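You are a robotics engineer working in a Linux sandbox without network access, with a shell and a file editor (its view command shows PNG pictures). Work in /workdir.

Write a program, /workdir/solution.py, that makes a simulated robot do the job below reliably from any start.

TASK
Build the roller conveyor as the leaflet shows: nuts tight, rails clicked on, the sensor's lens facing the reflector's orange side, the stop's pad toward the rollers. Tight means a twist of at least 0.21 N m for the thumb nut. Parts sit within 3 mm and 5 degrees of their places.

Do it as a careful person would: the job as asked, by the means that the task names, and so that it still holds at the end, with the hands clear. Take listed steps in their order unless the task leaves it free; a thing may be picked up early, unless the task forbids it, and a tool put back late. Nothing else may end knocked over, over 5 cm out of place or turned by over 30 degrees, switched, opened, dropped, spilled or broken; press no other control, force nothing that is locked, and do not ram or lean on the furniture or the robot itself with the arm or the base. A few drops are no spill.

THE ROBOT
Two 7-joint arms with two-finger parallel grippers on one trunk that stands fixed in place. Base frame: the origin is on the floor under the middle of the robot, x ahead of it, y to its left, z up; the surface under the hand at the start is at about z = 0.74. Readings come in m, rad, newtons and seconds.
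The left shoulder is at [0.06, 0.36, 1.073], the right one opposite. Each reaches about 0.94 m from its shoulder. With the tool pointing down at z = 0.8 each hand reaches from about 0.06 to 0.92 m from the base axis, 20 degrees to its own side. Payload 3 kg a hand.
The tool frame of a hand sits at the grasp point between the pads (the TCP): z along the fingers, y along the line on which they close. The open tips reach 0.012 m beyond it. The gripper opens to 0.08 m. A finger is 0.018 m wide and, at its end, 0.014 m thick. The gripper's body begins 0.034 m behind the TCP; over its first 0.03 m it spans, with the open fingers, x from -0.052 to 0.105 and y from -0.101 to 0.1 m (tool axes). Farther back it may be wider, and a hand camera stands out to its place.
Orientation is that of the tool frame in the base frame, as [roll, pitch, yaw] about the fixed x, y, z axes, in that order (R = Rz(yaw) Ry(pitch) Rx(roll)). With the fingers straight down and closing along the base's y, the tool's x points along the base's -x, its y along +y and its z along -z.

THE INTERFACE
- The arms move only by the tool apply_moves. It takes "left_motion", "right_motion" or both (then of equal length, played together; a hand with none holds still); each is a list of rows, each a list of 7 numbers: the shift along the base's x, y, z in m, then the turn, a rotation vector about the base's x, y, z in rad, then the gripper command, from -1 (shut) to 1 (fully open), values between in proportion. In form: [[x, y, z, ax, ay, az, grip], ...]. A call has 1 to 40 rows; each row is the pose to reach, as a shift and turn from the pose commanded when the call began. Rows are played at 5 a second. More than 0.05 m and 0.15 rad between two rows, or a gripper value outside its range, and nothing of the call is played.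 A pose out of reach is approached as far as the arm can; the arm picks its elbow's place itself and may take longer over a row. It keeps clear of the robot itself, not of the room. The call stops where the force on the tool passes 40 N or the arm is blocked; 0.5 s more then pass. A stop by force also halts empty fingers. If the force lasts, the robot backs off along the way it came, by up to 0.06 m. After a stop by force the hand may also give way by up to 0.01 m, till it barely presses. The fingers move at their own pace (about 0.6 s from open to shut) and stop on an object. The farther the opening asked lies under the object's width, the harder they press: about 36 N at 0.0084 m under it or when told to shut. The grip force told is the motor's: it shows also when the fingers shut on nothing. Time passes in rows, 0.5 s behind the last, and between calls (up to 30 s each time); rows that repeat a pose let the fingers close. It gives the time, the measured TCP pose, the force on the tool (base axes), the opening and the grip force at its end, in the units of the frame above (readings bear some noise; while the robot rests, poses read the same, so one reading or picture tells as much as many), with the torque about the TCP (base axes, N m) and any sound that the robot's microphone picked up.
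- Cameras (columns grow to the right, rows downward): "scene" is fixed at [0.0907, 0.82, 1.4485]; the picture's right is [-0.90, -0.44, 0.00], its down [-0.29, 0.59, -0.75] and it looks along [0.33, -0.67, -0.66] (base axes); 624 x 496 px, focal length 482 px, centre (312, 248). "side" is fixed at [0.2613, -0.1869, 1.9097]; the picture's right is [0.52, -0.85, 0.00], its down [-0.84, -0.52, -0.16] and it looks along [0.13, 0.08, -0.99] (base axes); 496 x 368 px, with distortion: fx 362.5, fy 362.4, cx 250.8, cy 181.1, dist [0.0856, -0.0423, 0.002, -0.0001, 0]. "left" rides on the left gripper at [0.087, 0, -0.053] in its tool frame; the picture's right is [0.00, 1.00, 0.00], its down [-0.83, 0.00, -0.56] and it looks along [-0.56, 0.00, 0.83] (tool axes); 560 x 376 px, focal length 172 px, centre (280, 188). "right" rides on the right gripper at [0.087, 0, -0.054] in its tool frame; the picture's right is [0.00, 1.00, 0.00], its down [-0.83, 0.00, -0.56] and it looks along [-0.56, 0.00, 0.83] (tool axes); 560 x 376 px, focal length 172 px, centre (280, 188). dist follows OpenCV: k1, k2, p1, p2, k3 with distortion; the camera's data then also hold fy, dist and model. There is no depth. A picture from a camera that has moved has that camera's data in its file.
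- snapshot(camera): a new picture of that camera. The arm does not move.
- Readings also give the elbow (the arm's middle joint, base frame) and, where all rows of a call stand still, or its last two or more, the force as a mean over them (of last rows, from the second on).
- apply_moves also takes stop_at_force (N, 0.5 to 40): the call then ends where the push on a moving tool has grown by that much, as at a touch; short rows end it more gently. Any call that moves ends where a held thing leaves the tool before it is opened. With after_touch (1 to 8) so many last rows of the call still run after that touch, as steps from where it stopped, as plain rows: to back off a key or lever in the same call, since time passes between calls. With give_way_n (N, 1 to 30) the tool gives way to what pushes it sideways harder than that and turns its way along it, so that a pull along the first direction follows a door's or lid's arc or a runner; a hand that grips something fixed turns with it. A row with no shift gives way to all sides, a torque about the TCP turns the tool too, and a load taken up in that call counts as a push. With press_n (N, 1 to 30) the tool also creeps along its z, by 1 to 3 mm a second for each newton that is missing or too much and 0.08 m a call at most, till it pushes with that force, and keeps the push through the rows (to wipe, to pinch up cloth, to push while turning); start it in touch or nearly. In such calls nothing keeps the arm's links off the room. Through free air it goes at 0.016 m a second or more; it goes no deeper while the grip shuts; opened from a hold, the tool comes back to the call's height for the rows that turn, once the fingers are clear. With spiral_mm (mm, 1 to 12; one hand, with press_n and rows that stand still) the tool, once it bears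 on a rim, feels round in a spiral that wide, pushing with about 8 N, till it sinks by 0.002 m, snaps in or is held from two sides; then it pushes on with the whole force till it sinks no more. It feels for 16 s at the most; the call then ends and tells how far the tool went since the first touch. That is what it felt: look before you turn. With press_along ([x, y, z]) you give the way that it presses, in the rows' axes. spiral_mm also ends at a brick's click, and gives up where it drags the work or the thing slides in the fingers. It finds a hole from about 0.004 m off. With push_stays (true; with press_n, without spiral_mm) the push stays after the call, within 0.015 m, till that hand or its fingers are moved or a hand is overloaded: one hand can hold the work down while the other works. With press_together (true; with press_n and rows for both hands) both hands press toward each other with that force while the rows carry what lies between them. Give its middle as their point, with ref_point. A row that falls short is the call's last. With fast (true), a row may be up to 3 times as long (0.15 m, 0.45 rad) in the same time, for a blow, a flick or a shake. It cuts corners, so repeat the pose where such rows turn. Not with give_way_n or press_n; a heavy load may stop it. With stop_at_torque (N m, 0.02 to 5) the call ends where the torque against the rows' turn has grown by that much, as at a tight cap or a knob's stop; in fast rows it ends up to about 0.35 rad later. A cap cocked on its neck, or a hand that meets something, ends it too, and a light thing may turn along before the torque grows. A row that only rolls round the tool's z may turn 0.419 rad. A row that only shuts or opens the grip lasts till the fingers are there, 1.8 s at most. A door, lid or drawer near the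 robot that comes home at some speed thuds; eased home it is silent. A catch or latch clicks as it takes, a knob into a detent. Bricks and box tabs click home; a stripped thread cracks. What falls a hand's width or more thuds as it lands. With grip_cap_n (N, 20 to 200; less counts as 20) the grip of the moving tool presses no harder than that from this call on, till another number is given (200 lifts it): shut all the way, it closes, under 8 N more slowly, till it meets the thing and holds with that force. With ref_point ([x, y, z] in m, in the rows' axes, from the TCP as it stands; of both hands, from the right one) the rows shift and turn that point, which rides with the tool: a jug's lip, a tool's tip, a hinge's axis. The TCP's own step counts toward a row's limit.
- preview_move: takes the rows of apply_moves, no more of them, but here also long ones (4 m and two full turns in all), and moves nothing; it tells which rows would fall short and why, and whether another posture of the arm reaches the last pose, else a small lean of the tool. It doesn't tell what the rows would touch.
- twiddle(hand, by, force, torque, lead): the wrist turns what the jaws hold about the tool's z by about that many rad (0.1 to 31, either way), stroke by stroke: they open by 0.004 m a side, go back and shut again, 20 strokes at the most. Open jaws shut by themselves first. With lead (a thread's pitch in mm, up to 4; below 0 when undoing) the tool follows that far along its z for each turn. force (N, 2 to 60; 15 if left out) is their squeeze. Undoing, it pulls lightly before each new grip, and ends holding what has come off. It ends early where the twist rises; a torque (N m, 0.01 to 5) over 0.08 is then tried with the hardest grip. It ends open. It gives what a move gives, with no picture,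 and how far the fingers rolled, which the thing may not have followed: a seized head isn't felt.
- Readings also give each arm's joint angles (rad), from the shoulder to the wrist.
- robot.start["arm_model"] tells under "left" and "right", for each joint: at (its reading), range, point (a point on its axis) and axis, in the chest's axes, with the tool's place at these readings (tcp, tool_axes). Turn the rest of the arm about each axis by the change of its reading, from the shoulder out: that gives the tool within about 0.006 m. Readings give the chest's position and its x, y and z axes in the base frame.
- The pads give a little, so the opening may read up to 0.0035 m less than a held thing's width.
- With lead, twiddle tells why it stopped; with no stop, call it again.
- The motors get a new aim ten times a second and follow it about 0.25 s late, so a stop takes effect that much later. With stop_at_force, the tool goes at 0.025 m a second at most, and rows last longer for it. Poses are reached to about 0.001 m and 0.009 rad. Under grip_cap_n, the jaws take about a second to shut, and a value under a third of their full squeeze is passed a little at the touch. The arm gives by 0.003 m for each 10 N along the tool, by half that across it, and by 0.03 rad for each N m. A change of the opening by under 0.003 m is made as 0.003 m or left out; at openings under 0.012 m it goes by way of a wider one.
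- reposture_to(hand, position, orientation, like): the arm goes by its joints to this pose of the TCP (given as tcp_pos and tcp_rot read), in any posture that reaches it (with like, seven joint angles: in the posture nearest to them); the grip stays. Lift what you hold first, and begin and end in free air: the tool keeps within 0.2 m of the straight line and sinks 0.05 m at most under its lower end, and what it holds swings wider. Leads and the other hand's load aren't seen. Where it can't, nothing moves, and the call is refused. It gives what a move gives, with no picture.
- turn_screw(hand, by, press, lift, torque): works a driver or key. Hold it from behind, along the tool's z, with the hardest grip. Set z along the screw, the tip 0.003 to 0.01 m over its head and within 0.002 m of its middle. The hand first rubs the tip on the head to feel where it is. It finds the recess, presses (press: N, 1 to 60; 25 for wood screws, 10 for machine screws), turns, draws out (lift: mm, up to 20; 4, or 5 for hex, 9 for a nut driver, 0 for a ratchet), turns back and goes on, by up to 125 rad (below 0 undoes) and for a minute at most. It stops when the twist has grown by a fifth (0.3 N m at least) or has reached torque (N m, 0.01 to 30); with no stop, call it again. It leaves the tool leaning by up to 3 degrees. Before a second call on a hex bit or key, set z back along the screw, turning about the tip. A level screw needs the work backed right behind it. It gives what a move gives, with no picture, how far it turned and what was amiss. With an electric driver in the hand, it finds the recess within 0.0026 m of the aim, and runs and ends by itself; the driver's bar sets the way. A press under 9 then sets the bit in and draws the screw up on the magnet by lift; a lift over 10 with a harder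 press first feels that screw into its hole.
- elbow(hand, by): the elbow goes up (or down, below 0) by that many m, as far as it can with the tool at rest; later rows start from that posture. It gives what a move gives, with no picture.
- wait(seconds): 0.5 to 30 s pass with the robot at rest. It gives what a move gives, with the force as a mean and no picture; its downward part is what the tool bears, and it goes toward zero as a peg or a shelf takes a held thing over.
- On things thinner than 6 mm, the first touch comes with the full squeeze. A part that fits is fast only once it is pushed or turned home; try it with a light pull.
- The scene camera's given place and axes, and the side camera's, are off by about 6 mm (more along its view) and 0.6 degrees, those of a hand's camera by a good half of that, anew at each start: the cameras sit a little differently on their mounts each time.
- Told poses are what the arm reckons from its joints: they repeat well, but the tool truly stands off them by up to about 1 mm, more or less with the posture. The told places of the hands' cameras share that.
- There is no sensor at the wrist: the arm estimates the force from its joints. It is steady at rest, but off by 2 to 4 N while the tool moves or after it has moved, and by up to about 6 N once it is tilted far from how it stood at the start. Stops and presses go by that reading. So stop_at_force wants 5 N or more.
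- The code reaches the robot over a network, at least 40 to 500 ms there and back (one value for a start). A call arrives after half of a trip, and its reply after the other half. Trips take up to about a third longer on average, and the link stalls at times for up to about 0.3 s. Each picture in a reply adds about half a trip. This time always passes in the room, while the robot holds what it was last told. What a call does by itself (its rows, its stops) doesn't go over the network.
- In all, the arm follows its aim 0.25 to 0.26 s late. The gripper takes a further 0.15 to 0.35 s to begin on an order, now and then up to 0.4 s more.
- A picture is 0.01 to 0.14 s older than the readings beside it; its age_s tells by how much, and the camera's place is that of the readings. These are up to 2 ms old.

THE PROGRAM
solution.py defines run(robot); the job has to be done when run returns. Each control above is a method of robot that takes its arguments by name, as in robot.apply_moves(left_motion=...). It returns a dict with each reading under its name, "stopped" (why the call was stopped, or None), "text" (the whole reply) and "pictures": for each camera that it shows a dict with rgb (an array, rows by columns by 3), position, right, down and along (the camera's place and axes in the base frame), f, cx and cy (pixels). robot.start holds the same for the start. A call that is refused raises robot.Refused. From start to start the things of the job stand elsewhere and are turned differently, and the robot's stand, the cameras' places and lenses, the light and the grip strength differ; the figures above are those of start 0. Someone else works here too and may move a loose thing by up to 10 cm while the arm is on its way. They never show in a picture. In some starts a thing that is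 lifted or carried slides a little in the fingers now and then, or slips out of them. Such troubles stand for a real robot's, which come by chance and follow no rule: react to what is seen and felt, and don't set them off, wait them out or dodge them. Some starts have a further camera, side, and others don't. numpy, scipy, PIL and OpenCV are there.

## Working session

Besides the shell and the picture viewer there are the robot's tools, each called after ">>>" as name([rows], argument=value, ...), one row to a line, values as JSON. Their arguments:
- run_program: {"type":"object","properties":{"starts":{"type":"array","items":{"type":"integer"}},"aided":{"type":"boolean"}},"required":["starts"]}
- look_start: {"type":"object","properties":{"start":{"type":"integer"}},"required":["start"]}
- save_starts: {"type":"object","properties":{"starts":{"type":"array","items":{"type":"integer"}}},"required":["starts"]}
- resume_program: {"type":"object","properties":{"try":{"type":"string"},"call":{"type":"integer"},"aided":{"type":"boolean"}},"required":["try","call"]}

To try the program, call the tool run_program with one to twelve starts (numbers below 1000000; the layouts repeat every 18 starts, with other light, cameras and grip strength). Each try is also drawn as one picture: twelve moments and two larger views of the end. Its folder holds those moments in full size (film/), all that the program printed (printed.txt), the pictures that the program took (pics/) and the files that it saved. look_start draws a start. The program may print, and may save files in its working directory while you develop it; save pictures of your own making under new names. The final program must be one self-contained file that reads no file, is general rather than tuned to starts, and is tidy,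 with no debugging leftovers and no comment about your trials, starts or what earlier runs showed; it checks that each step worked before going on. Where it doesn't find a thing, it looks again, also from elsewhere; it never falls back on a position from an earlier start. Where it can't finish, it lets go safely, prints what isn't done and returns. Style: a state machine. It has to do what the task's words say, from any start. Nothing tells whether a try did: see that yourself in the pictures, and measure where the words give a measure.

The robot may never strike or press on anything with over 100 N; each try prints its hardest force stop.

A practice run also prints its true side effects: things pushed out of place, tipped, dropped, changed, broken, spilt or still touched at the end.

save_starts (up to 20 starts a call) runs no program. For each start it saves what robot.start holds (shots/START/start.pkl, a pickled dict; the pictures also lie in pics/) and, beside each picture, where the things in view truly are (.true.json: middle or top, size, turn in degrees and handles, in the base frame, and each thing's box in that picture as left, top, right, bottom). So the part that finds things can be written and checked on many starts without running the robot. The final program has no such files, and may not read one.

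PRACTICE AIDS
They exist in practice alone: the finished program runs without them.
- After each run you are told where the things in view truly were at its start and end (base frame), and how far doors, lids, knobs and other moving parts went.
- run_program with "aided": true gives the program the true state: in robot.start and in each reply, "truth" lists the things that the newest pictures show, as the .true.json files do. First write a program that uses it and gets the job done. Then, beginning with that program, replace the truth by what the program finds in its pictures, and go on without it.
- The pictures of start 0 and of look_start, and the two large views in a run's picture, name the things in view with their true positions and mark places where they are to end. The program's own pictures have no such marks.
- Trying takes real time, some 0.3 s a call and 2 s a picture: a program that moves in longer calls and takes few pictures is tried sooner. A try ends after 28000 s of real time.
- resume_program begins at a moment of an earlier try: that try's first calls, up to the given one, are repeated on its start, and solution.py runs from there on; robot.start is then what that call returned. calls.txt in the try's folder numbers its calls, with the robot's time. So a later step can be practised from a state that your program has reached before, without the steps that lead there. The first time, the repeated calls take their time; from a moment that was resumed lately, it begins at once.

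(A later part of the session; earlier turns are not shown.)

```bash
cd /workdir && cat src/90_machine.py
```

```text
# ---------------------------------------------------------------- the state machine

# Where the left hand's camera looks from (place, yaw, pitch); the right one's are mirrored.
PLATE_LOOKS = (((-20, 30, 227), 0, 20), ((-20, 80, 177), -90, 0), ((30, 40, 177), -160, 0), ((-80, -30, 172), 45, 0),
               ((-50, 110, 197), 0, -15), ((-60, 120, 160), -45, 10), ((-70, -60, 200), 20, 0))
TABLE_LOOKS = tuple(((x, y, 237), 0, pitch) for x, pitch, ys in ((50, 20, (120, 295, 470)), (-160, 30, (470, 295, 120)))
                    for y in ys)
CLOSE_LOOKS = ((-50, -75, 175), (-115, 0, 175), (-50, 75, 175))
DRIFT_LEEWAY = (0.7, 0.7, 0.5, 0.1, 0.1, 0.15)
TOUCH, RAIL_PUSH, NUT_TWIST = 11, 32, 0.32
NUT_STROKES, NUT_PINCH = 24, 22.5
MOST_FAILURES = 9


class Builder:
    """Each state is a method that does one step, checks it and returns the next state."""

    def __init__(self, robot):
        readings = dict(robot.start)
        self.arms = [Arm(robot, readings, hand) for hand in HANDS]
        self.world = World()
        self.planner = Planner(self.world, self.arms)
        self.ready, self.false_starts, self.inspections = False, 0, 0
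        self.views = []
        self.job = self.step = self.held = self.target = self.sought = self.blocked = None

    def run(self):
        state = self.find_plate
        while state:
            try:
                state = state()
            except StepFailed as failure:
                print(f"{state.__name__}: {failure}")
                state = self.recover if state != self.retire else None
        undone = [job.name for job in self.world.jobs if not job.done]
        print("Not done: " + ", ".join(undone) if undone else "The conveyor is built.")

    # ------------------------------------------------------------ helpers

    def use(self, arm):
        """Gives the bench to this arm; the other one goes to its rest."""
        for other in self.arms:
            if other is not arm and norm(gap_between(other.aim, other.resting_pose)) > 30:
                other.travel(other.resting_pose, self.world.obstacles())
        self.planner.busy = arm
        return arm

    def tour(self, arm, looks):
        for eye, yaw, pitch in looks:
            yield self.use(arm).look_from(np.multiply(eye, (1, arm.side, 1)), yaw * arm.side, pitch,
                                          self.world.obstacles())

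    def look_around(self, place):
        """Close views of a place on the bench, by the arm that gets there more easily."""
        place = place * (1, 1, 0)
        arm = self.use(min(self.arms, key=lambda arm: abs(norm((arm.shoulder - place) * (1, 1.5, 0)) - 400)
                           - 150 * (arm is self.planner.busy)))
        return [arm.look_from(place + offset, 0, 5, self.world.obstacles()) for offset in CLOSE_LOOKS]

    def seek(self, part):
        """Looks for a part where it should be and round about; returns whether it has been found."""
        views = self.look_around(part.middle)
        self.world.forget(part)
        missing = self.world.missing(part.kind)
        self.world.review(part, views)
        return self.world.missing(part.kind) < missing

    def may_go_on(self):
        return all(job.failures < MOST_FAILURES for job in self.world.jobs)

    def load(self):
        return [HULLS[self.step.part.kind].moved(self.held)]

    def holds_part(self):
        width, hold = self.step.arm.width, self.step.hold
        return (8 if hold.rough else hold.width - 3.5) < width < hold.width + 2.5

    def withdraw(self, arm):
        arm.follow(arm.line(arm.aim, backed_off(arm.aim, HOVER), 14))

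    # ------------------------------------------------------------ getting to know the bench

    def find_plate(self):
        bench = locate_plate([arm.look() for arm in self.arms])
        if bench is None:
            for arm in self.arms:
                arm.go(tool_pose(arm.shoulder + (420 + 40 * self.false_starts, -190 * arm.side, -60)))
            raise StepFailed("the plate is not in view")
        for arm in self.arms:
            arm.bench = arm.bench @ bench
        return self.calibrate

    def calibrate(self):
        """Each arm measures the plate's hole grid in its own reckoning, then looks over its half of the table."""
        self.views = []
        for arm in self.arms:
            views = []
            for view in self.tour(arm, PLATE_LOOKS):
                views.append(view)
                if len(views) > 3 and (found := calibrate(views, arm.bench)):
                    break
            else:
                raise StepFailed(f"the {arm.hand} camera does not make out the plate's holes")
            arm.bench, arm.mount = found
            for view in views:
                view.place(*found)
            self.views += views + list(self.tour(arm, TABLE_LOOKS))
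        return self.take_stock

    def take_stock(self):
        world = self.world
        world.leaflet = find_leaflet(self.views) or world.leaflet
        world.find_missing(self.views, TABLE_TOP, LOW_HEIGHTS)
        world.clutter = find_clutter(self.views, world.known().grown(12))
        self.ready = True
        for part in sorted(world.parts, key=lambda part: part.middle[1]):
            if not part.convincing:
                self.seek(part)
        if any(map(world.missing, STOCK)):
            self.search_table()
        world.clutter = find_clutter(self.views, world.known().grown(12))
        return self.choose

    def search(self):
        sought, self.sought = self.sought, None
        return self.choose if self.seek(sought) else self.search_table

    def search_seat(self):
        """Looks for what may have got into the place that would not take its part."""
        seat, self.blocked = Part(self.blocked.kind, self.blocked.seat), None
        self.world.review(seat, self.look_around(seat.middle))
        return self.choose

    def search_table(self):
        """Goes over the table again, lower and from other places, until nothing is missing."""
        views, chance = [], np.random.default_rng(round(self.arms[0].readings["clock"]))
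        for arm in sorted(self.arms, key=lambda arm: arm is not self.planner.busy):
            looks = [(np.add(eye, (*chance.uniform(-40, 40, 2), -40)), yaw, pitch)
                     for eye, yaw, pitch in PLATE_LOOKS[:1] + TABLE_LOOKS]
            views += self.tour(arm, looks)
            self.world.find_missing(views, TABLE_TOP, ALL_HEIGHTS)
            if not any(map(self.world.missing, STOCK)):
                break
        else:
            self.world.mirages = []
        return self.choose

    def choose(self):
        self.job = next((job for job in self.world.jobs if not job.done), None)
        if not self.may_go_on():
            return self.retire
        if self.job is None:
            return self.inspect
        if self.blocked:
            return self.search_seat
        if not self.job.part and all(part.kind != self.job.kind for part in self.world.loose):
            self.job.failures += 2
            return self.search_table
        self.step = self.planner.next_step(self.job)
        self.job.failures += 0.2
        if self.step.arm is not self.planner.busy:
            self.use(self.step.arm)
            if isinstance(self.step, Move) and not self.planner.first_in_reach([self.step]):
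                return self.choose
        if isinstance(self.step, Move):
            return self.approach
        return self.screw if self.job.kind == "nut" else self.press

    # ------------------------------------------------------------ moving one part

    def approach(self):
        """Looks at the part from aside and from just above the grasp."""
        arm, part, obstacles = self.step.arm, self.step.part, self.world.obstacles()
        hover = backed_off(self.step.pick, HOVER)
        yaw = yaw_of(hover @ DOWN)
        eyes = apply(flat(*part.middle[:2], part.boxes.highest(), yaw), [(-110, -50, 125), (-110, 50, 125)])
        views = [arm.look_from(min(eyes, key=lambda eye: abs(norm(eye - arm.shoulder) - 500)), yaw / DEG, 5, obstacles)]
        arm.opening = self.step.opening
        arm.travel(hover, obstacles)
        seen = self.world.sighting(part, views + [arm.look()], 0.5)
        faint = 0.85 * PLAUSIBLE if part.kind == "steel roller" else max(PLAUSIBLE, 0.8 * part.merit)
        if not seen.convincing and seen.merit < faint:
            self.sought = part
            self.world.mirages.append(part)
            raise StepFailed(f"the {part.kind} is not where it was")
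        moved = norm(seen.boxes.corners() - part.boxes.corners()).max()
        part.pose, part.merit = seen.pose, seen.merit
        return self.grasp if moved < 7 else self.choose

    def grasp(self):
        move, tool = self.step, self.step.pick
        arm, part = move.arm, move.part
        self.sought = part
        self.planner.mishaps[part.kind, move.grasp] += 1
        arm.go(backed_off(tool, 24))
        if arm.feel(tool, TOUCH) > 2.5:
            raise StepFailed(f"the fingers met something at the {part.kind}")
        arm.grip(0)
        if not self.holds_part():
            arm.grip(move.opening)
            self.world.mirages.append(part)
            raise StepFailed(f"the fingers did not close on the {part.kind}")
        self.planner.mishaps[part.kind, move.grasp] -= 1
        self.planner.vacated[part.kind] += [part.middle] * (move.job is None)
        self.world.forget(part)
        # The jaws square the part up between them; along the pads it stays where it was.
        slide = place_of(inv(arm.pose) @ tool) * (1, 0, 1)
        self.held = shift(*slide) @ inv(move.hold.tool)
        return self.carry

    def carry(self):
        arm = self.step.arm
        arm.travel(raised(self.step.goal @ inv(self.held), 30), self.world.obstacles(), self.load())
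        return self.align

    def align(self):
        """Sees how the part sits in the fingers and how the hand stands to the plate."""
        arm, kind = self.step.arm, self.step.part.kind
        view = arm.look()
        if not self.holds_part():
            raise StepFailed(f"the {kind} has slipped")
        before = self.load()[0].corners()
        if not self.step.hold.rough:
            self.held = examine_held(kind, self.held, view)
        slid = norm(self.load()[0].corners() - before).max()
        hiding = Boxes.join([self.world.known()[1:], self.load()[0].moved(view.tool)])
        plate = fit([PLATE], np.eye(4), [view], hiding, DRIFT_LEEWAY, (1.5, 1)) if self.step.snug else np.eye(4)
        self.target = plate @ self.step.goal @ inv(self.held)
        return self.set_down if slid < 8 else self.carry

    def set_down(self):
        """Lowers the part until it rests; if it is held up on a rim, feels round for the way in."""
        arm, kind, snug = self.step.arm, self.step.part.kind, self.step.snug
        hanging = snug and kind in ROLLERS
        beyond, slack = (0, 2.5) if hanging else (4, 3.7)
        arm.go(raised(self.target, 20))
        short = arm.feel(raised(self.target, -beyond), TOUCH, 3) - beyond
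        if snug and slack < short < 19 and self.holds_part():
            arm.feel_round()
        if not self.holds_part():
            raise StepFailed(f"the {kind} has slipped")
        miss = place_of(arm.pose) - place_of(self.target)
        if snug and (miss[2] > slack or norm(miss[:2]) > 6):
            raise StepFailed(f"the {kind} does not go into its place")
        if hanging and miss[2] < -2:
            arm.go(raised(arm.aim, -miss[2]))
        return self.release

    def release(self):
        move = self.step
        move.arm.grip(move.release)
        self.held, self.sought = None, Part(move.part.kind, move.goal)
        if move.job:
            self.sought.pose = raised(move.job.seat, move.job.drop * (move.job.kind == "nut"))
        self.withdraw(move.arm)
        return self.check

    def check(self):
        move = self.step
        seen = self.world.sighting(self.sought, [move.arm.look()], 0.4)
        if not seen.convincing or move.job and not move.job.takes(seen):
            return self.search
        self.world.add(seen)
        self.sought, self.world.daring = None, 0
        return self.choose

    # ------------------------------------------------------------ making parts fast

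    def stroke(self, count):
        """Turns the nut on with light pinches that slip once it is down."""
        arm, tool = self.step.arm, self.step.tool
        sweep = [swivelled(tool, angle) for angle in np.linspace(STROKE, -STROKE, 5)]
        poses = sweep + sweep[-1:] + sweep[::-1] + sweep[:1]
        openings = [NUT_PINCH] * 6 + [STROKE_OPENING] * 6
        for _ in range(0, count, 3):
            if stopped := arm.play(poses * 3, openings * 3, fast=True):
                raise StepFailed(f"the hand was stopped at the nut: {stopped}")

    def screw(self):
        arm, tool, job = self.step.arm, self.step.tool, self.step.job
        arm.opening = STROKE_OPENING
        arm.travel(raised(swivelled(tool, STROKE), HOVER), self.world.obstacles())
        self.sought = job.part
        if arm.feel(swivelled(tool, STROKE), TOUCH) > 2.5:
            raise StepFailed("the fingers met something at the nut")
        self.stroke(round(NUT_STROKES * np.clip((job.part.pose[2, 3] - NUT_TIGHT + 1) / job.drop, 0, 1)))
        tight = 0
        for _ in range(10):
            arm.go(swivelled(tool, 20 * DEG))
            reply = arm.call("twiddle", hand=arm.hand, by=0.7, lead=1, force=60, torque=NUT_TWIST)
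            arm.told_aim = arm.told_pose
            tight = tight + 1 if "torque asked" in str(reply["stopped"]) else 0
            if tight == 2:
                job.fast, job.part.pose, self.sought = True, job.seat, None
                self.withdraw(arm)
                return self.choose
            if not tight:
                arm.go(swivelled(tool, STROKE))
                self.stroke(3)
        raise StepFailed(f"the {job.name} does not come tight")

    def press(self):
        arm, tool, job = self.step.arm, self.step.tool, self.step.job
        arm.opening = 0
        arm.travel(raised(tool, 25), self.world.obstacles())
        arm.go(raised(tool, 4))
        arm.feel(raised(tool, -18), RAIL_PUSH, 1.2)
        self.withdraw(arm)
        job.fast = "snap" in arm.sounds or "click" in arm.sounds
        arm.sounds = ""
        if not job.fast:
            self.sought = job.part
            raise StepFailed(f"the {job.name} did not click")
        return self.choose

    # ------------------------------------------------------------ the end, and mishaps

    def inspect(self):
        """Looks the conveyor over; a part that is not seen in its place is sought and fitted again."""
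        self.inspections += 1
        views = [view for y in (-110, 110) for view in self.look_around(np.array([0, y, 0]))]
        for job in self.world.jobs:
            if job.part and self.inspections < 3:
                seen = self.world.sighting(job.part, views, 0.4)
                if seen.merit < PLAUSIBLE or not job.takes(seen):
                    self.seek(job.part)
        return self.retire if all(job.done for job in self.world.jobs) else self.choose

    def recover(self):
        if not self.ready:
            self.false_starts += 1
            for arm in self.arms:
                arm.bench = shift(z=SURFACE - TABLE)
            return self.find_plate if self.false_starts < 4 else None
        (self.job or self.world.jobs[-1]).failures += 1
        if self.held is not None and self.holds_part():
            return self.put_back if self.step.job else self.put_down
        if self.held is not None:
            self.sought, self.held = Part(self.step.part.kind, self.step.arm.pose @ self.held), None
        return self.back_away if self.sought and self.may_go_on() else self.choose

    def put_back(self):
        """Takes a part that cannot be fitted back to where it lay."""
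        move = self.step
        self.planner.mishaps[move.part.kind, move.grasp] += 1
        self.step = move._replace(goal=move.part.pose @ move.spin, release=move.opening, job=None)
        self.blocked = move.job
        return self.carry

    def put_down(self):
        """Lowers the held part onto whatever is under it."""
        arm, held, self.held = self.step.arm, self.held, None
        self.sought = Part(self.step.part.kind, arm.aim @ held)
        arm.feel(raised(arm.aim, TABLE - self.sought.boxes.lowest()), TOUCH)
        self.sought.pose = arm.pose @ held
        return self.back_away

    def back_away(self):
        arm = self.planner.busy
        if arm.opening < arm.width - 1:
            arm.grip(min(arm.width + 8, FULL_OPENING))
        arm.feel(backed_off(arm.aim, 25), 2 * TOUCH)
        return self.search

    def retire(self):
        self.use(None)


def run(robot):
    Builder(robot).run()
```

```bash
cd /workdir && cat src/60_world.py src/70_arm.py
```

```text
# ---------------------------------------------------------------- what is known of the bench

HULLS = {kind: boxes_of(solids) for kind, solids in SOLIDS.items()}
STOCK = {"frame": 2, "rail": 2, "rubber roller": 2, "sensor": 1, "stop": 1, "nut": 2, "steel roller": 6, "reflector": 1}
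LEEWAY = {"frame": (5, 5, 1, 1, 0.5, 3), "rail": (6, 3, 4, 1, 1.5, 1.5), "nut": (4, 4, 4, 18, 18, 0.01)} | {
    kind: (9, 4, 1, 0.01, 2, 6) for kind in ROLLERS} | {kind: (5, 5, 5, 12, 12, 16) for kind in POSTS}
STANDING_LEEWAY = {"nut": (4, 4, 4, 2, 2, 0.01)} | {kind: (5, 5, 5, 0.5, 0.5, 20) for kind in POSTS}
GRASP_LEEWAY, SLIDE_LEEWAY = (0.8, 0.5, 0.6, 0.3, 0.8, 0.3), (4, 0.3, 5, 0.1, 6, 0.1)
LOW_HEIGHTS, ALL_HEIGHTS = (-1, 9), (-1, 9, 33, 56)
PLAUSIBLE, CONVINCING, CLEAR = 0.19, 0.27, 0.35


class Part:
    def __init__(self, kind, pose, merit=1.0):
        self.kind, self.pose, self.merit = kind, pose, merit

    @property
    def convincing(self):
        return self.merit > CONVINCING * (1.6 if self.kind == "frame" else 1)

    @property
    def middle(self):
        return apply(self.pose, SOLIDS[self.kind][0].boxes.middles[0])

    @property
    def boxes(self):
        return HULLS[self.kind].moved(self.pose)

    def doubles(self, other):
        """Whether the two are likely one and the same thing, taken to be at different heights."""
        beside = other.body.moved(shift(z=self.middle[2] - other.middle[2]))
        return (self.kind == other.kind and self.body.clearance(beside) < -5
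                and (self.kind == "nut" or abs(self.pose[:3, 0] @ other.pose[:3, 0]) > 0.9))

    @property
    def tumbled(self):
        return self.kind not in ROLLERS and tilt_of(self.pose) > 25 * DEG

    @property
    def body(self):
        """The main solid, without what may be stuck into other things."""
        return SOLIDS[self.kind][0].boxes.moved(self.pose)


def nearest_views(views, place, count):
    showing = [view for view in views if view.shows(place[None])[0]]
    return sorted(showing, key=lambda view: norm((view.eye - place) * (1.5, 1.5, 1)))[:count]


def merit_of(kind, pose, views, others):
    """How convincingly the views show such a part in this pose."""
    solids = SOLIDS[kind]
    merit = edge_support(solids, pose, views, others) * np.sqrt(colour_support(solids, pose, views, others))
    return merit * streak_support(pose, views, others) if kind == "steel roller" else merit


def match(kind, pose, views, others, doubt):
    """The merit and pose of the best match near a guess; doubt scales how far off the guess may be."""
    standing = kind in STANDING_LEEWAY and abs(pose[2, 2]) > 0.985
    leeway = np.multiply((STANDING_LEEWAY if standing else LEEWAY)[kind], doubt)
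    reaches = {"frame": (2, 1)}.get(kind, np.geomspace(7 * doubt, 1.2, 3))
    if kind in LYING:
        pose, leeway, reaches = hunt(SOLIDS[kind], pose, views, others, leeway), leeway / 2, (1,)
    pose = fit(SOLIDS[kind], pose, views, others, leeway, reaches)
    return merit_of(kind, pose, views, others), pose


def examine(kind, pose, views, others, doubt):
    """Like match, in the nearest views; in full doubt it also tries whether the part has tumbled."""
    views = nearest_views(views, Part(kind, pose).middle, 5)
    found = [match(kind, pose, views, others, doubt)]
    if doubt >= 1 and kind in TUMBLES and found[0][0] > PLAUSIBLE / 2:
        level = flat(*place_of(found[0][1]), heading_of(found[0][1]))
        found += [match(kind, level @ tumble, views, others, 1.0) for tumble in TUMBLES[kind]]
        found += [match(kind, pose, views, others, 0.6) for pose in strongest(found, 4)]
    return max(found, key=lambda pair: pair[0] * (1.12 if pair[1][2, 2] > 0.997 else 1))


def examine_held(kind, held, view):
    """How a part sits in the tool frame: about as it was taken, unless a slide explains the picture much better."""
    solids, pose, pivot = SOLIDS[kind], view.tool @ held, inv(held)
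    stayed, slid = (fit(solids, guess, [view], NOTHING, GRASP_LEEWAY, (1.5, 1, 0.7), pivot)
                    for guess in (pose, hunt(solids, pose, [view], NOTHING, SLIDE_LEEWAY, pivot)))
    better = edge_support(solids, slid, [view], NOTHING) > 1.25 * edge_support(solids, stayed, [view], NOTHING)
    return inv(view.tool) @ (slid if better else stayed)


def settled(kind, pose, ground):
    """The ways in which a lying part comes to rest near this pose: on its body alone, or on its pins too."""
    found, level = [], flat(*place_of(pose), heading_of(pose))
    half, radius, slopes = SOLIDS[kind][0].boxes.spans()[:, 0].max(), -HULLS[kind].lowest(), np.linspace(-0.4, 0.4, 161)
    for length in {half, HULLS[kind].corners()[..., 0].max()}:
        along = np.linspace(1 - length, length - 1, int(length))
        tops = ground.tops(apply(level, along[:, None] * EX + 10 * EZ)) + np.where(abs(along) < half, radius, 2.5)
        heights = (tops - slopes[:, None] * along).max(1)
        best = (heights + abs(slopes)).argmin()
        lying = shift(z=heights[best] - pose[2, 3]) @ level @ turn(-np.arctan(slopes[best]) * EY)
        found += [lying] * all(abs(lying - other).max() > 0.05 for other in found)
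    return found


def rests(kind, pose, others, slack):
    """Whether a part in this pose neither hovers nor sinks into anything."""
    part = Part(kind, pose)
    return part.body.clearance(others) > -slack and part.boxes.clearance(others) < slack


class World:
    """The parts that have been seen, the jobs that they serve, and what else stands about."""

    def __init__(self):
        self.parts, self.mirages, self.jobs = [], [], leaflet_jobs()
        self.daring = 0.0
        # Until the leaflet has been found, all the room behind the plate is left to it.
        self.leaflet, self.clutter = leaflet_at(150, 0, 0, 330), NOTHING

    @property
    def loose(self):
        return [part for part in self.parts if all(job.part is not part for job in self.jobs)]

    def known(self, *but):
        return Boxes.join([FIXTURES, self.leaflet] + [part.boxes for part in self.parts if part not in but])

    def obstacles(self, *but):
        return Boxes.join([self.known(*but).grown(-self.daring), self.clutter.grown(-6 * self.daring), TABLE_SLAB])

    def add(self, part):
        self.parts.append(part)
        for job in self.jobs:
            if job.part is None and job.takes(part):
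                job.part = part

    def forget(self, part):
        self.parts = [other for other in self.parts if other is not part]
        for job in self.jobs:
            if job.part is part:
                job.part = None

    def missing(self, kind):
        return STOCK[kind] - min(STOCK[kind], sum(part.kind == kind for part in self.parts))

    def sighting(self, part, views, doubt):
        """The part as these views show it near its last known pose."""
        merit, pose = examine(part.kind, part.pose, views, self.known(part), doubt)
        return Part(part.kind, pose, merit)

    def candidates(self, kind, views, area, heights):
        others = self.known()
        ground = Boxes.join([others, TABLE_SLAB])
        poses, found = guesses(kind, views, area, others, heights), []
        for doubts in ((1.0, 0.4) if kind in ROLLERS else (1.0,), (1.0,), (0.4,)):
            if kind in LYING:
                poses = [lying for pose in poses
                         for lying in (settled(kind, pose, ground) if tilt_of(pose) < 30 * DEG else [pose])]
            found += [examine(kind, pose, views, others, doubt)
                      for pose in poses if rests(kind, pose, ground, 16) for doubt in doubts]
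            poses = strongest([pair for pair in found if rests(kind, pair[1], ground, 6)], 3 + 4 * self.missing(kind))
        return sorted((pair for pair in found if rests(kind, pair[1], ground, 3)), key=lambda pair: -pair[0])

    def is_new(self, part):
        """Whether a find is neither at odds with a known part nor one that has proved false from nearer."""
        return (part.body.clearance(self.known()) > -3 and not any(map(part.doubles, self.parts))
                and not any(part.doubles(old) and part.merit < old.merit + 0.1 for old in self.mirages))

    def find_missing(self, views, area, heights, strays=()):
        """Adds the parts that are missing, and any clear find of the stray kinds."""
        for kind in STOCK:
            for merit, pose in self.candidates(kind, views, area, heights) if self.missing(kind) or kind in strays else ():
                part = Part(kind, pose, merit)
                if (merit > PLAUSIBLE if self.missing(kind) else kind in strays and merit > CLEAR) and self.is_new(part):
                    self.add(part)

    def review(self, sought, views):
        """Takes in what close views show of a sought part and of the loose parts round it."""
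        reach = 130 + np.ptp(sought.boxes.corners(), axis=(0, 1)).max() / 2
        area = np.clip([sought.middle[:2] - reach, sought.middle[:2] + reach], *TABLE_TOP)
        watched = [part for part in self.loose if sum(view.watches(part.middle, self.known(part)) for view in views) > 1]
        doubted = [part for part in watched if self.sighting(part, views, 0.3).merit < PLAUSIBLE]
        for part in doubted:
            self.forget(part)
        seen = self.sighting(sought, views, 1.0)
        if any(job.takes(seen) for job in self.jobs if job.part is None) or (
                self.is_new(seen) and seen.boxes.clearance(self.obstacles()) < 3):
            if seen.convincing:
                self.add(seen)
            elif seen.merit > PLAUSIBLE:
                doubted.append(seen)
        self.find_missing(views, area, ALL_HEIGHTS, LYING)
        for part in doubted:
            if self.missing(part.kind) and not any(map(part.doubles, self.parts)):
                self.add(part)


# ---------------------------------------------------------------- the arms

WRIST_BACK, WRIST_ASIDE = 207.0, 88.0
SPAN_LIMITS, SPAN_EASY = (220.0, 713.0), (250.0, 690.0)
TWIST_LIMIT, TWIST_EASY = 2.7, 2.3
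TRAVEL_GAP = 15.0
WRIST = Block(58, 58, 58).boxes
HEADROOM = Block(*zip(*TABLE_TOP), (0, 74)).boxes
COLUMN = Block(85, 95, (-340, 80)).boxes


class Arm:
    """One arm with its hand and camera. All poses are those of the tool, in the bench frame."""

    def __init__(self, robot, readings, hand):
        self.robot, self.readings, self.hand = robot, readings, hand
        self.side = 1 if hand == "left" else -1
        self.bench, self.mount = shift(z=SURFACE - TABLE), np.eye(4)
        self.told_shoulder = 1000 * np.add(readings["chest position"], readings["arm_model"][hand]["point"][0])
        self.told_aim, self.opening = self.told_pose, FULL_OPENING
        self.sounds = ""

    @property
    def told_pose(self):
        pose = shift(*np.multiply(self.readings[self.hand + "_tcp_pos"], 1000))
        pose[:3, :3] = Rotation.from_euler("xyz", self.readings[self.hand + "_tcp_rot"]).as_matrix()
        return pose

    @property
    def pose(self):
        return inv(self.bench) @ self.told_pose

    @property
    def aim(self):
        return inv(self.bench) @ self.told_aim

    @property
    def shoulder(self):
        return (self.told_shoulder - self.bench[:3, 3]) @ self.bench[:3, :3]

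    @property
    def width(self):
        return 1000 * self.readings[self.hand + "_grip_width"]

    @property
    def resting_pose(self):
        return tool_pose(self.shoulder + (290, 140 * self.side, -25))

    def wrist(self, pose):
        behind = pose[:3, 3] - WRIST_BACK * pose[:3, 2]
        inward = self.shoulder - behind
        return behind + WRIST_ASIDE * unit(inward - inward @ pose[:3, 2] * pose[:3, 2])

    def span(self, pose):
        return norm(self.wrist(pose) - self.shoulder)

    def middle_yaw(self, pose):
        """The yaw at which the last joint would stand in the middle of its range."""
        out = pose[:3, 3] - WRIST_BACK * pose[:3, 2] - self.shoulder
        return np.arctan2(out[1], out[0]) - self.side * np.pi / 4

    def twist(self, pose):
        return wrap(yaw_of(pose @ DOWN) - self.middle_yaw(pose))

    def strain(self, pose):
        """0 for a pose that the arm takes with ease, more near its limits, infinite beyond them."""
        span, twist = self.span(pose), abs(self.twist(pose))
        across = (self.shoulder[1] - pose[1, 3]) * self.side - 0.5 * (pose[0, 3] - self.shoulder[0])
        if not SPAN_LIMITS[0] < span < SPAN_LIMITS[1] or twist > TWIST_LIMIT or across > 400:
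            return np.inf
        return (max(0, SPAN_EASY[0] - span, span - SPAN_EASY[1]) / 20 + max(0, twist - TWIST_EASY) * 2
                + max(0, across - 250) / 150)

    def boxes(self, pose):
        return Boxes.join([HAND.moved(pose), WRIST.moved(shift(*self.wrist(pose)))])

    def within_reach(self, pose):
        for _ in range(40):
            span = self.span(pose)
            excess = span - np.clip(span, SPAN_LIMITS[0] + 5, SPAN_LIMITS[1])
            if abs(excess) < 0.5:
                break
            pose = shift(*-excess * unit((self.wrist(pose) - self.shoulder) * (1, 1, 0))) @ pose
        return pose

    def line(self, start, goal, step=44.0, swing=0.125):
        """Poses on the straight way to the goal; the hand turns the way round that its last joint allows."""
        def coordinates(pose):
            yaw = self.middle_yaw(pose) + self.twist(pose)
            return np.r_[pose[:3, 3], turn_of(pose @ DOWN @ turn(-yaw * EZ))[:2], yaw]
        first, last = coordinates(start), coordinates(goal)
        count = int(np.ceil(max(1, norm((last - first)[:3]) / step, norm((last - first)[3:]) / swing)))
        return [shift(*at[:3]) @ turn((at[3], at[4], 0)) @ turn(at[5] * EZ) @ DOWN
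                for at in np.linspace(first, last, count + 1)[1:]]

    def row(self, pose, opening):
        gap = gap_between(self.told_aim, self.bench @ pose)
        return [float(value) for value in (*gap[:3] / 1000, *gap[3:], 2 * opening / FULL_OPENING - 1)]

    def call(self, control, **arguments):
        try:
            reply = getattr(self.robot, control)(**arguments)
        except self.robot.Refused as refusal:
            raise StepFailed(f"{control} was refused: {refusal}") from refusal
        self.readings.update(reply)
        self.sounds += str(reply.get("heard") or "")
        return reply

    def reaches(self, poses):
        """Whether the robot says that the arm can go through these poses in turn."""
        way = [pose for start, goal in zip([self.aim] + poses, poses) for pose in self.line(start, goal, 250, 1.0)]
        rows = np.array([self.row(self.within_reach(pose), self.opening) for pose in way[:40]])
        for before, after in zip(rows[:, 3:6], rows[1:, 3:6]):
            after -= 2 * np.pi * unit(after) * (norm(after - before) > np.pi)
        return "fall short" not in self.call("preview_move", **{self.hand + "_motion": rows.tolist()})["text"]

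    def play(self, poses, openings=None, **options):
        """Goes through the poses; returns why the robot stopped short, or None."""
        steps = list(zip(poses, openings or itertools.repeat(self.opening)))
        while steps:
            rows = list(itertools.takewhile(lambda row: norm(row[3:6]) < 2.9, itertools.starmap(self.row, steps[:40])))
            stopped = self.call("apply_moves", **{self.hand + "_motion": rows}, **options)["stopped"]
            (pose, self.opening), steps = steps[len(rows) - 1], steps[len(rows):]
            self.told_aim = self.told_pose if stopped else self.bench @ pose
            if stopped:
                return stopped
        return None

    def follow(self, poses):
        """Goes through poses in free air and makes sure that the tool arrives."""
        for _ in range(3):
            if stopped := self.play(poses + poses[-1:]):
                raise StepFailed(f"the {self.hand} arm was stopped: {stopped}")
            miss = gap_between(self.told_aim, self.told_pose)
            arrived = norm(miss[:3]) < 2 and norm(miss[3:]) < 0.02
            self.told_aim = nudged(self.told_aim, miss * (0.3 if arrived else 1))
            if arrived:
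                return
            poses = self.line(self.aim, poses[-1], 20)
        raise StepFailed(f"the {self.hand} arm falls short")

    def go(self, goal, step=30.0):
        self.follow(self.line(self.aim, goal, step))

    def feel(self, goal, force, step=4.0):
        """Goes slowly toward the goal until something resists; returns how much of the way is left."""
        way = unit(place_of(goal) - place_of(self.aim))
        stopped = self.play(self.line(self.aim, goal, step), stop_at_force=force)
        left = (place_of(goal) - place_of(self.pose)) @ way
        if stopped:
            self.told_aim = self.bench @ shift(*-left * way) @ goal
        return left

    def feel_round(self):
        """Presses down lightly in a spiral until the held thing sinks in."""
        self.play([self.aim] * 3, press_n=10, press_along=[0, 0, -1], spiral_mm=4)
        self.told_aim = shift(*place_of(self.told_pose) - place_of(self.told_aim)) @ self.told_aim

    def at_height(self, pose, height):
        return self.within_reach(raised(pose, height - pose[2, 3]))

    def lift_needed(self, pose, tips, obstacles):
        """How far above this pose the hand keeps clear of the obstacles."""
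        lift = 0.0
        while pose[2, 3] + lift < 420:
            over = self.at_height(pose, pose[2, 3] + lift)
            lack = TRAVEL_GAP - Boxes.join([self.boxes(over), tips.moved(over)]).clearance(obstacles, TRAVEL_GAP)
            if lack <= 0:
                return lift
            lift += max(lack, 5)
        raise StepFailed("there is no free way")

    def travel(self, goal, obstacles, load=()):
        """Goes up, across and down to the goal; with a load (boxes) gently, and no higher than need be."""
        far = not load and norm((place_of(goal) - place_of(self.aim))[:2]) > 120
        obstacles = Boxes.join([obstacles, COLUMN.moved(shift(*self.shoulder))] + [HEADROOM] * bool(far))
        tips = Boxes.join([fingers(round(max(self.opening, self.width))), *load])
        step = 24.0 if load else 44.0
        way = [self.aim] + self.line(self.aim, goal, step)
        lifts = ndimage.maximum_filter1d([self.lift_needed(pose, tips, obstacles) for pose in way], 3)
        heights = lifts + [pose[2, 3] for pose in way]
        heights = np.minimum(np.maximum.accumulate(heights), np.maximum.accumulate(heights[::-1])[::-1])
        way = list(map(self.at_height, way, heights))
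        across = [pose for ends in zip(way, way[1:]) for pose in self.line(*ends, step + 2, 0.135)]
        rise = self.line(self.aim, way[0], step / 2) + way[:1] if lifts[0] else []
        fall = way[-1:] + self.line(way[-1], goal, step / 1.5) if lifts[-1] else []
        self.follow(rise + across + fall)

    def grip(self, opening):
        self.play([self.aim], [opening])

    def view_of(self, picture):
        return View(picture, self.told_pose, self.width, self.bench, self.mount)

    def look(self):
        return self.view_of(self.call("snapshot", camera=self.hand)["pictures"][self.hand])

    def look_from(self, eye, yaw, pitch, obstacles):
        """Takes a picture from as near this place of the camera as reach and obstacles allow."""
        avoided = Boxes.join([obstacles, HEADROOM])
        for _ in range(30):
            pose = tool_pose(eye, yaw * DEG, pitch * DEG) @ shift(*-CAMERA_PLACE)
            excess = np.sign(self.span(pose) - np.clip(self.span(pose), *SPAN_EASY))
            hindered = Boxes.join([self.boxes(pose), fingers(FULL_OPENING).moved(pose)]).clearance(avoided, 30) < 22
            overwound = np.sign(self.twist(pose)) * (abs(self.twist(pose)) > TWIST_EASY)
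            if not (excess or hindered or overwound):
                break
            eye = eye - 8 * excess * unit((eye - self.shoulder) * (1, 1, 0)) + hindered * np.array([-10, 0, 10])
            yaw, pitch = yaw - 10 * overwound, pitch - 4 * excess * np.cos(yaw * DEG)
        self.opening = FULL_OPENING
        self.travel(pose, obstacles)
        return self.look()
```

```bash
cd /workdir && cat src/80_plan.py
```

```text
# ---------------------------------------------------------------- choosing how to take a part and where to put it

# A rough grasp holds a part in no exact pose; it serves only to get the part out of a tight spot.
Grasp = collections.namedtuple("Grasp", "tool width cost rough", defaults=[False])
Fastening = collections.namedtuple("Fastening", "cost arm tool job")

HOVER = 40.0
STROKE, STROKE_OPENING = 47 * DEG, 35
DETOUR = 3.5


class Move(collections.namedtuple("Move", "cost arm part grasp spin opening goal release job")):
    """One arm takes a part, turned by spin, with the grasp of that number to a goal; job is None for a move aside."""

    @property
    def hold(self):
        return grasps_of(self.part.kind)[self.grasp]

    @property
    def pick(self):
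        return self.part.pose @ self.spin @ self.hold.tool

    @property
    def snug(self):
        """Whether the part has to go into or onto something that fits it closely."""
        return self.job is not None or in_holder(self.goal)


def in_holder(pose):
    return (*pose[:2, 3],) in HOLDER_SOCKETS


def grasps_at(anchor, yaw, width, pitches, stand_offs, cost=0.0):
    """Grasps from above that close across the anchor; stand_offs: the cost of each distance of the TCP from it."""
    return [Grasp(tool_pose(anchor, yaw + flip, pitch * DEG) @ shift(z=-stand_off), width, cost + extra)
            for flip in (0, np.pi) for pitch in {*pitches, *np.negative(pitches)}
            for stand_off, extra in stand_offs.items()]


@functools.lru_cache(maxsize=None)
def grasps_of(kind):
    if kind == "frame":
        sets = [grasps_at((x, 0, 44), 0, 4, (0, 10, 20), {-12: 0, -2: 0.4, 7: 1.4}, abs(x) / 25)
                for x in (-35, 0, 35)]
    elif kind == "rail":
        sets = [grasps_at((x, 0, 0), 0, 12, (0, 10, 20), {5.5: 0, 8: 0.5, 12: 1.2, 16: 2.5}, abs(x) / 35)
                for x in range(-90, 91, 30)]
    elif kind == "nut":
        sets = [grasps_at((0, 0, 3), 0, 27, (0, 8, 16, 26), {5: 0, 9: 0.6, 12.5: 2}),
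                grasps_at((0, 0, 3), 0, 27, range(36, 121, 12), {4: 0, 8: 0.6}),
                grasps_at((0, 0, -2), 0, 27, (128, 134, 140, 152, 166, 180), {4: 0, 8.5: 0.6})]
    elif kind in ROLLERS:
        sets = [grasps_at((x, 0, 0), 0, 20, (0, 14, 28, 40), {5: 0, 7: 0.4, 10: 1.1}, abs(x) / 25)
                for x in (-27, -14, 0, 14, 27)]
        sets.append(grasps_at((0, 0, 0), np.pi / 2, 76, (0,), {17.6: 2.5}))
    else:
        head = boxes_of(SOLIDS[kind][:1] + SOLIDS[kind][2:]).corners().reshape(-1, 3)
        middle, size = (head.min(0) + head.max(0)) / 2, np.ptp(head, axis=0)
        pitches = range(0, 151, 15)
        sets = [grasps_at(middle * (0, 1, 1), 0, size[1], pitches, {2: 0, 9: 0.3, 13: 0.8, 19: 2}),
                grasps_at(middle * (0, 1, 1) + 8 * EZ, 0, size[1], (45, 60, 75, 90), {2: 0.5, 7: 0.8}),
                grasps_at(middle, np.pi / 2, size[0], pitches, {2: 0, 9: 0.3, 17: 1, 23: 2}, 0.7)]
    grasps = [grasp for grasp in sum(sets, [])
              if kind not in POSTS or SOLIDS[kind][0].boxes.clearance(PAD_MIDDLE.moved(grasp.tool)) < 0]
    widest = 2 * norm(SOLIDS[kind][0].boxes.spans().max(0))
    for skew in np.radians({"frame": (), "rail": (), "nut": (-60, -30, 30, 60, 90)}.get(kind, (-45, -23, 23, 45))):
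        grasps += [Grasp(tool @ turn(skew * EZ), min(widest, (width + 18 * abs(np.sin(skew))) / np.cos(skew)),
                         cost + 2 + abs(skew), True) for tool, width, cost, rough in grasps if width < 60 and not rough]
    return [grasp for grasp in grasps if HAND.moved(grasp.tool).clearance(HULLS[kind]) > 4]


@functools.lru_cache(maxsize=None)
def spins_of(kind):
    """Turns that leave a part looking the same."""
    if kind in ROLLERS:
        return [turn(angle * DEG * EX) for angle in (0, -10, 10, -20, 20, -30, 30, -42, 42)]
    return [turn(angle * DEG * EZ) for angle in range(0, 180, 15)] if kind == "nut" else [np.eye(4)]


def resting_attitudes(part):
    """The ways in which a part may be put on the table; a post that has fallen is not stood on its stem again."""
    if part.tumbled and part.kind == "nut":
        tilt = tilt_of(part.pose) / DEG
        return [turn(angle * DEG * EY) for angle in (0, 18, 53, 90, 106, 180) if tilt - 80 < angle < 1.45 * tilt]
    return POST_ATTITUDES[2:] if part.tumbled and part.kind in POSTS else [np.eye(4)]


def backed_off(tool, by):
    """The tool drawn away from a grasp: as straight up as its pads allow."""
    return shift(*by * unit(EZ - tool[2, 1] * tool[:3, 1])) @ tool


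def ease(arm, tool):
    """What a pose and the hover above it cost the arm."""
    lean = np.arccos(min(1, -tool[2, 2])) / DEG
    return (lean / 28) ** 2 + max(arm.strain(tool), arm.strain(backed_off(tool, HOVER))) if lean < 62 else np.inf


def room_for(arm, tool, width, obstacles, margins):
    """The cost of how close the hand comes to things, and the best of the openings that the margins offer."""
    poses = (tool, backed_off(tool, 20))
    body = Boxes.join(map(arm.boxes, poses)).clearance(obstacles, 12)
    best = (np.inf, None)
    for margin, extra in margins.items() if body > 3 else ():
        opening = int(min(FULL_OPENING, max(12, width + margin)))
        if extra < best[0]:
            gap = Boxes.join(map(fingers(opening).moved, poses)).clearance(obstacles, 4)
            if gap > 0.5:
                best = min(best, (extra + (4 - gap) ** 2 / 5 + (12 - body) ** 2 / 35, opening))
    return best


def near(boxes, place, reach=330):
    return boxes[(abs(boxes.middles - place) < boxes.spans() + reach).all(1)]


def lifts_freely(part, obstacles):
    """Whether the part can rise without taking anything along."""
    least = min(0, part.boxes.clearance(obstacles)) - 0.7
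    return all(part.boxes.moved(shift(z=z)).clearance(obstacles, 3) > (least if z < 24 else 1.5)
               for z in range(8, 90, 10))


class Planner:
    def __init__(self, world, arms):
        self.world, self.arms = world, arms
        self.busy = None
        self.mishaps, self.vacated = collections.Counter(), collections.defaultdict(list)

    def effort(self, arm, tool):
        """A small cost for the time that it takes to get there."""
        return 0.5 * (arm is not self.busy) + 0.05 * abs(arm.twist(tool) - arm.twist(arm.aim))

    def moves(self, part, goal, obstacles, job=None, slack=0.0, rough=False):
        """The best ways to take the part to the goal in one go, cheapest first."""
        there, here = near(obstacles, place_of(goal)), near(obstacles, part.middle)
        if not lifts_freely(part, here[here.middles[:, 2] + here.spans()[:, 2] > part.body.lowest()]):
            return []
        flips = (0, np.pi) if part.kind in LYING else (0,)
        goals = [goal @ turn(flip * EZ) @ spin for flip in flips for spin in spins_of(part.kind)]
        grasps = grasps_of(part.kind)

        @functools.lru_cache(maxsize=None)
        def placings(arm, number):
            found = []
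            for cost, k in sorted((ease(arm, pose @ grasps[number].tool), k) for k, pose in enumerate(goals)):
                if cost < min([total + 0.2 for total, _, _ in found], default=np.inf):
                    tight, release = room_for(arm, goals[k] @ grasps[number].tool, grasps[number].width, there,
                                              {12: 0, 8: 0.05, 4: 0.1})
                    found += [(cost + tight, goals[k], release)] * bool(release)
            return found

        picks = [(grasp.cost + self.mishaps[part.kind, number] + ease(arm, part.pose @ spin @ grasp.tool),
                  arm, number, spin)
                 for arm in self.arms if norm((arm.shoulder - part.middle)[:2]) < 930
                 for number, grasp in enumerate(grasps) if rough or not grasp.rough for spin in spins_of(part.kind)]
        moves, bound = [], 20.0
        for cost, arm, number, spin in sorted(picks, key=lambda pick: pick[0]):
            if cost > bound:
                break
            if not placings(arm, number):
                continue
            tool = part.pose @ spin @ grasps[number].tool
            tight, opening = room_for(arm, tool, grasps[number].width, here, {14: 0, 9: 0.4, 5: 1.3})
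            cost += tight + self.effort(arm, tool)
            for more, pose, release in placings(arm, number) if cost < bound else ():
                more += 0.05 * abs(arm.twist(tool) - arm.twist(pose @ grasps[number].tool))
                moves.append(Move(cost + more, arm, part, number, spin, opening, pose, release, job))
                bound = min(bound, cost + more + slack)
        return sorted(moves, key=lambda move: move.cost)

    def first_in_reach(self, moves):
        for move in moves[:4] + moves[4::max(1, len(moves) // 12)]:
            poses = [backed_off(tool, by) for tool in (move.pick, move.goal @ move.hold.tool) for by in (80, 0, 80)]
            if move.arm is not self.busy or move.arm.reaches(poses):
                return move
        return None

    def obstacles_at(self, job):
        """What will stand on the bench when the job's turn comes, loose parts left aside."""
        earlier = self.world.jobs[:self.world.jobs.index(job)]
        return Boxes.join([self.world.obstacles(*self.world.loose)]
                          + [Part(other.kind, other.seat).boxes for other in earlier if other.part is None])

    def later_cost(self, part):
        """What it will cost to fit the part from where it lies, once its turn has come."""
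        job = next((job for job in self.world.jobs if job.kind == part.kind and job.part is None), None)
        if job is None:
            return 0.0
        obstacles = self.obstacles_at(job)
        if moves := self.moves(part, raised(job.seat, job.drop), obstacles):
            return moves[0].cost
        if not part.tumbled:
            return 20.0
        tilt = tilt_of(part.pose)
        righted = nudged(part.pose, np.r_[0, 0, 0, min(tilt, 72 * DEG) * unit(np.cross(part.pose[:3, 2], EZ))])
        righted = raised(righted, TABLE - Part(part.kind, righted).boxes.lowest())
        goals = self.holder_poses(part) if part.kind in POSTS else [righted]
        return 12 * tilt + min([16] + [move.cost for goal in goals for move in self.moves(part, goal, obstacles)])

    def holder_poses(self, post):
        """Poses for the post in the holder's first free socket."""
        others = Boxes.join(part.boxes for part in self.world.parts if part.kind != post.kind)
        free = (place for place in HOLDER_SOCKETS if Block(30, 30, (0, 90)).boxes.moved(shift(*place)).clearance(others) > 0)
        return [flat(*place, SHELF, k * np.pi / 2) for place in itertools.islice(free, 1) for k in range(4)]

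    def table_poses(self, part):
        """Poses for the part on free places of the table, the handiest first."""
        table = Overhead([], TABLE_TOP, TABLE, 5.0)
        things = Boxes.join([self.world.known(part), self.world.clutter, CONVEYOR.grown(25)])
        room = 5 * ndimage.distance_transform_edt(np.pad(table.outside(things, 300), 1))[1:-1, 1:-1]
        spots = table.grid[::3, ::3].reshape(-1, 3) * (1, 1, 0)
        costs = norm(spots - part.middle) + norm(spots) + 4 * abs(spots[:, 0] - np.clip(spots[:, 0], -140, 120))
        reach = np.min([norm((spots - arm.shoulder)[:, :2]) for arm in self.arms], 0)
        costs += 6 * abs(reach - np.clip(reach, 380, 560 if part.tumbled else 700))
        tall = part.kind not in LYING
        shunned = self.vacated[part.kind] + [place_of(job.seat) for job in self.world.jobs if tall]
        shunned += [other.middle for other in self.world.loose if other is not part and (tall or other.kind not in LYING)]
        costs += 10 * sum(np.maximum(150 - norm((spots - place)[:, :2]), 0) for place in shunned)
        found = []
        for attitude, yaw in itertools.product(resting_attitudes(part), range(4 if tall or part.tumbled else 2)):
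            attitude = turn(yaw * np.pi / 2 * EZ) @ attitude
            corners = HULLS[part.kind].moved(attitude).corners().reshape(-1, 3)
            middle = np.r_[(corners.min(0) + corners.max(0))[:2] / 2, corners[:, 2].min() - TABLE]
            least = ndimage.minimum_filter(room, np.int32(np.ptp(corners[:, :2], axis=0) / 5) + 1)[::3, ::3].ravel()
            totals = np.where(least > 24, costs + 8 * np.maximum((90 if part.tumbled else 45) - least, 0), np.inf)
            for _ in range(2 if part.tumbled else 3):
                best = totals.argmin()
                if np.isfinite(totals[best]):
                    found.append((-totals[best], shift(*spots[best] - middle) @ attitude))
                totals[norm(spots - spots[best]) < 120] = np.inf
        return strongest(found, 32)

    def aside(self, part, obstacles):
        """The move to a free place from where the part can be fitted later; or None."""
        options = []
        poses = self.holder_poses(part) * (part.kind in POSTS and bool(part.tumbled)) + self.table_poses(part)
        for rank, pose in enumerate(poses):
            if moves := self.moves(part, pose, obstacles, slack=0.5, rough=self.world.daring and not in_holder(pose)):
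                later = self.later_cost(Part(part.kind, pose)) + 0.1 * rank
                options += [(-move.cost - later, move) for move in moves[:3]]
            if any(rank + 4 + 2 * worth >= 0 for worth, _ in options):
                break
        return self.first_in_reach(strongest(options, len(options)))

    def fitting(self, job, parts, obstacles_for):
        """The move that fits the handiest of the parts; or None."""
        goal = raised(job.seat, job.drop)
        moves = [move for part in parts for move in self.moves(part, goal, obstacles_for(part), job, slack=1.0)]
        return self.first_in_reach(sorted(moves, key=lambda move: move.cost))

    def fastening(self, job, obstacles):
        """The handiest pose of a hand in the middle of its strokes on a nut, or with its tips on a rail; or None."""
        if job.kind == "nut":
            height, yaws, sweep = 13.5, (0, 180), np.linspace(-STROKE, STROKE, 9)
        else:
            height, yaws, sweep = HULLS["rail"].highest() + TIP, (0, 90, 180, 270), (0,)
        options = []
        for arm, yaw, pitch in itertools.product(self.arms, yaws, (0, -4, 4, -8, 8)):
            tool = tool_pose(place_of(job.seat) + height * EZ, yaw * DEG, pitch * DEG)
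            poses = [swivelled(tool, angle) for angle in sweep]
            if Boxes.join(map(arm.boxes, poses)).clearance(obstacles) > 4:
                cost = max(map(arm.strain, poses)) + abs(pitch) / 3 + self.effort(arm, tool)
                options += [Fastening(cost + self.mishaps[job, arm], arm, tool, job)] * bool(np.isfinite(cost))
        return min(options, key=lambda option: option.cost, default=None)

    def unblocked(self, plan, places, spared=()):
        """What plan(ignored parts) gives, unless loose parts near the places hinder: then the move of one of them."""
        best = plan(())
        if best and best.cost < DETOUR or len(spared) > 3:
            return best
        distances = {part: min(norm((part.boxes.middles - place)[:, :2]).min() for place in places)
                     for part in self.world.loose if part not in spared}
        neighbours = sorted((part for part in distances if distances[part] < 170),
                            key=lambda part: (part.kind not in POSTS, distances[part]))
        groups = [[part] for part in neighbours] + [neighbours[:count + 1] for count in range(1, len(neighbours))]
        if not neighbours or not (free := plan(neighbours)) or best and free.cost + DETOUR > best.cost:
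            return best
        for group in groups:
            free = plan(group)
            if free and (not best or free.cost + DETOUR * len(group) < best.cost):
                if move := self.cleared(group[-1], spared):
                    return move
        return best

    def cleared(self, part, spared=()):
        """The move that sets the part aside, or first one that is in its way; or None."""
        return self.unblocked(lambda ignored: self.aside(part, self.world.obstacles(part, *ignored)),
                              [part.middle], (*spared, part))

    def in_the_way(self, job):
        """The loose parts that lie where the job's part goes, or that it would shut in."""
        space = CONVEYOR if job.kind == "frame" else Part(job.kind, job.seat).boxes
        for part in self.world.loose:
            gap = part.boxes.clearance(space, 120)
            beside = job.kind == "frame" and gap < 120 and not part.tumbled
            if part.kind != job.kind and (gap < 4 or beside and self.later_cost(part) > 9):
                yield part

    def next_step(self, job):
        """The move or the fastening that brings the job forward."""
        world = self.world
        if job.part:
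            step = self.unblocked(lambda ignored: self.fastening(job, world.obstacles(*ignored)), [place_of(job.seat)])
        else:
            parts = sorted((part for part in world.loose if part.kind == job.kind), key=lambda part: norm(part.middle))
            steps = itertools.chain(map(self.cleared, self.in_the_way(job)), self.fittings(job, parts),
                                    map(self.cleared, parts))
            step = next(filter(None, steps), None)
        if step is None:
            world.daring = min(2 * world.daring + 0.4, 3)
            raise StepFailed(f"no way found for the {job.name}")
        return step

    def fittings(self, job, parts):
        """Steps toward fitting one of the parts: an easy one if there is any, else whatever it takes."""
        best = self.fitting(job, parts, self.world.obstacles)
        yield best if best and best.cost < DETOUR + 1 else None
        for part in [best.part] if best else parts:
            yield self.unblocked(
                lambda ignored: self.fitting(job, [part], lambda own: self.world.obstacles(own, *ignored)),
                [part.middle, place_of(job.seat)], (part,))
```

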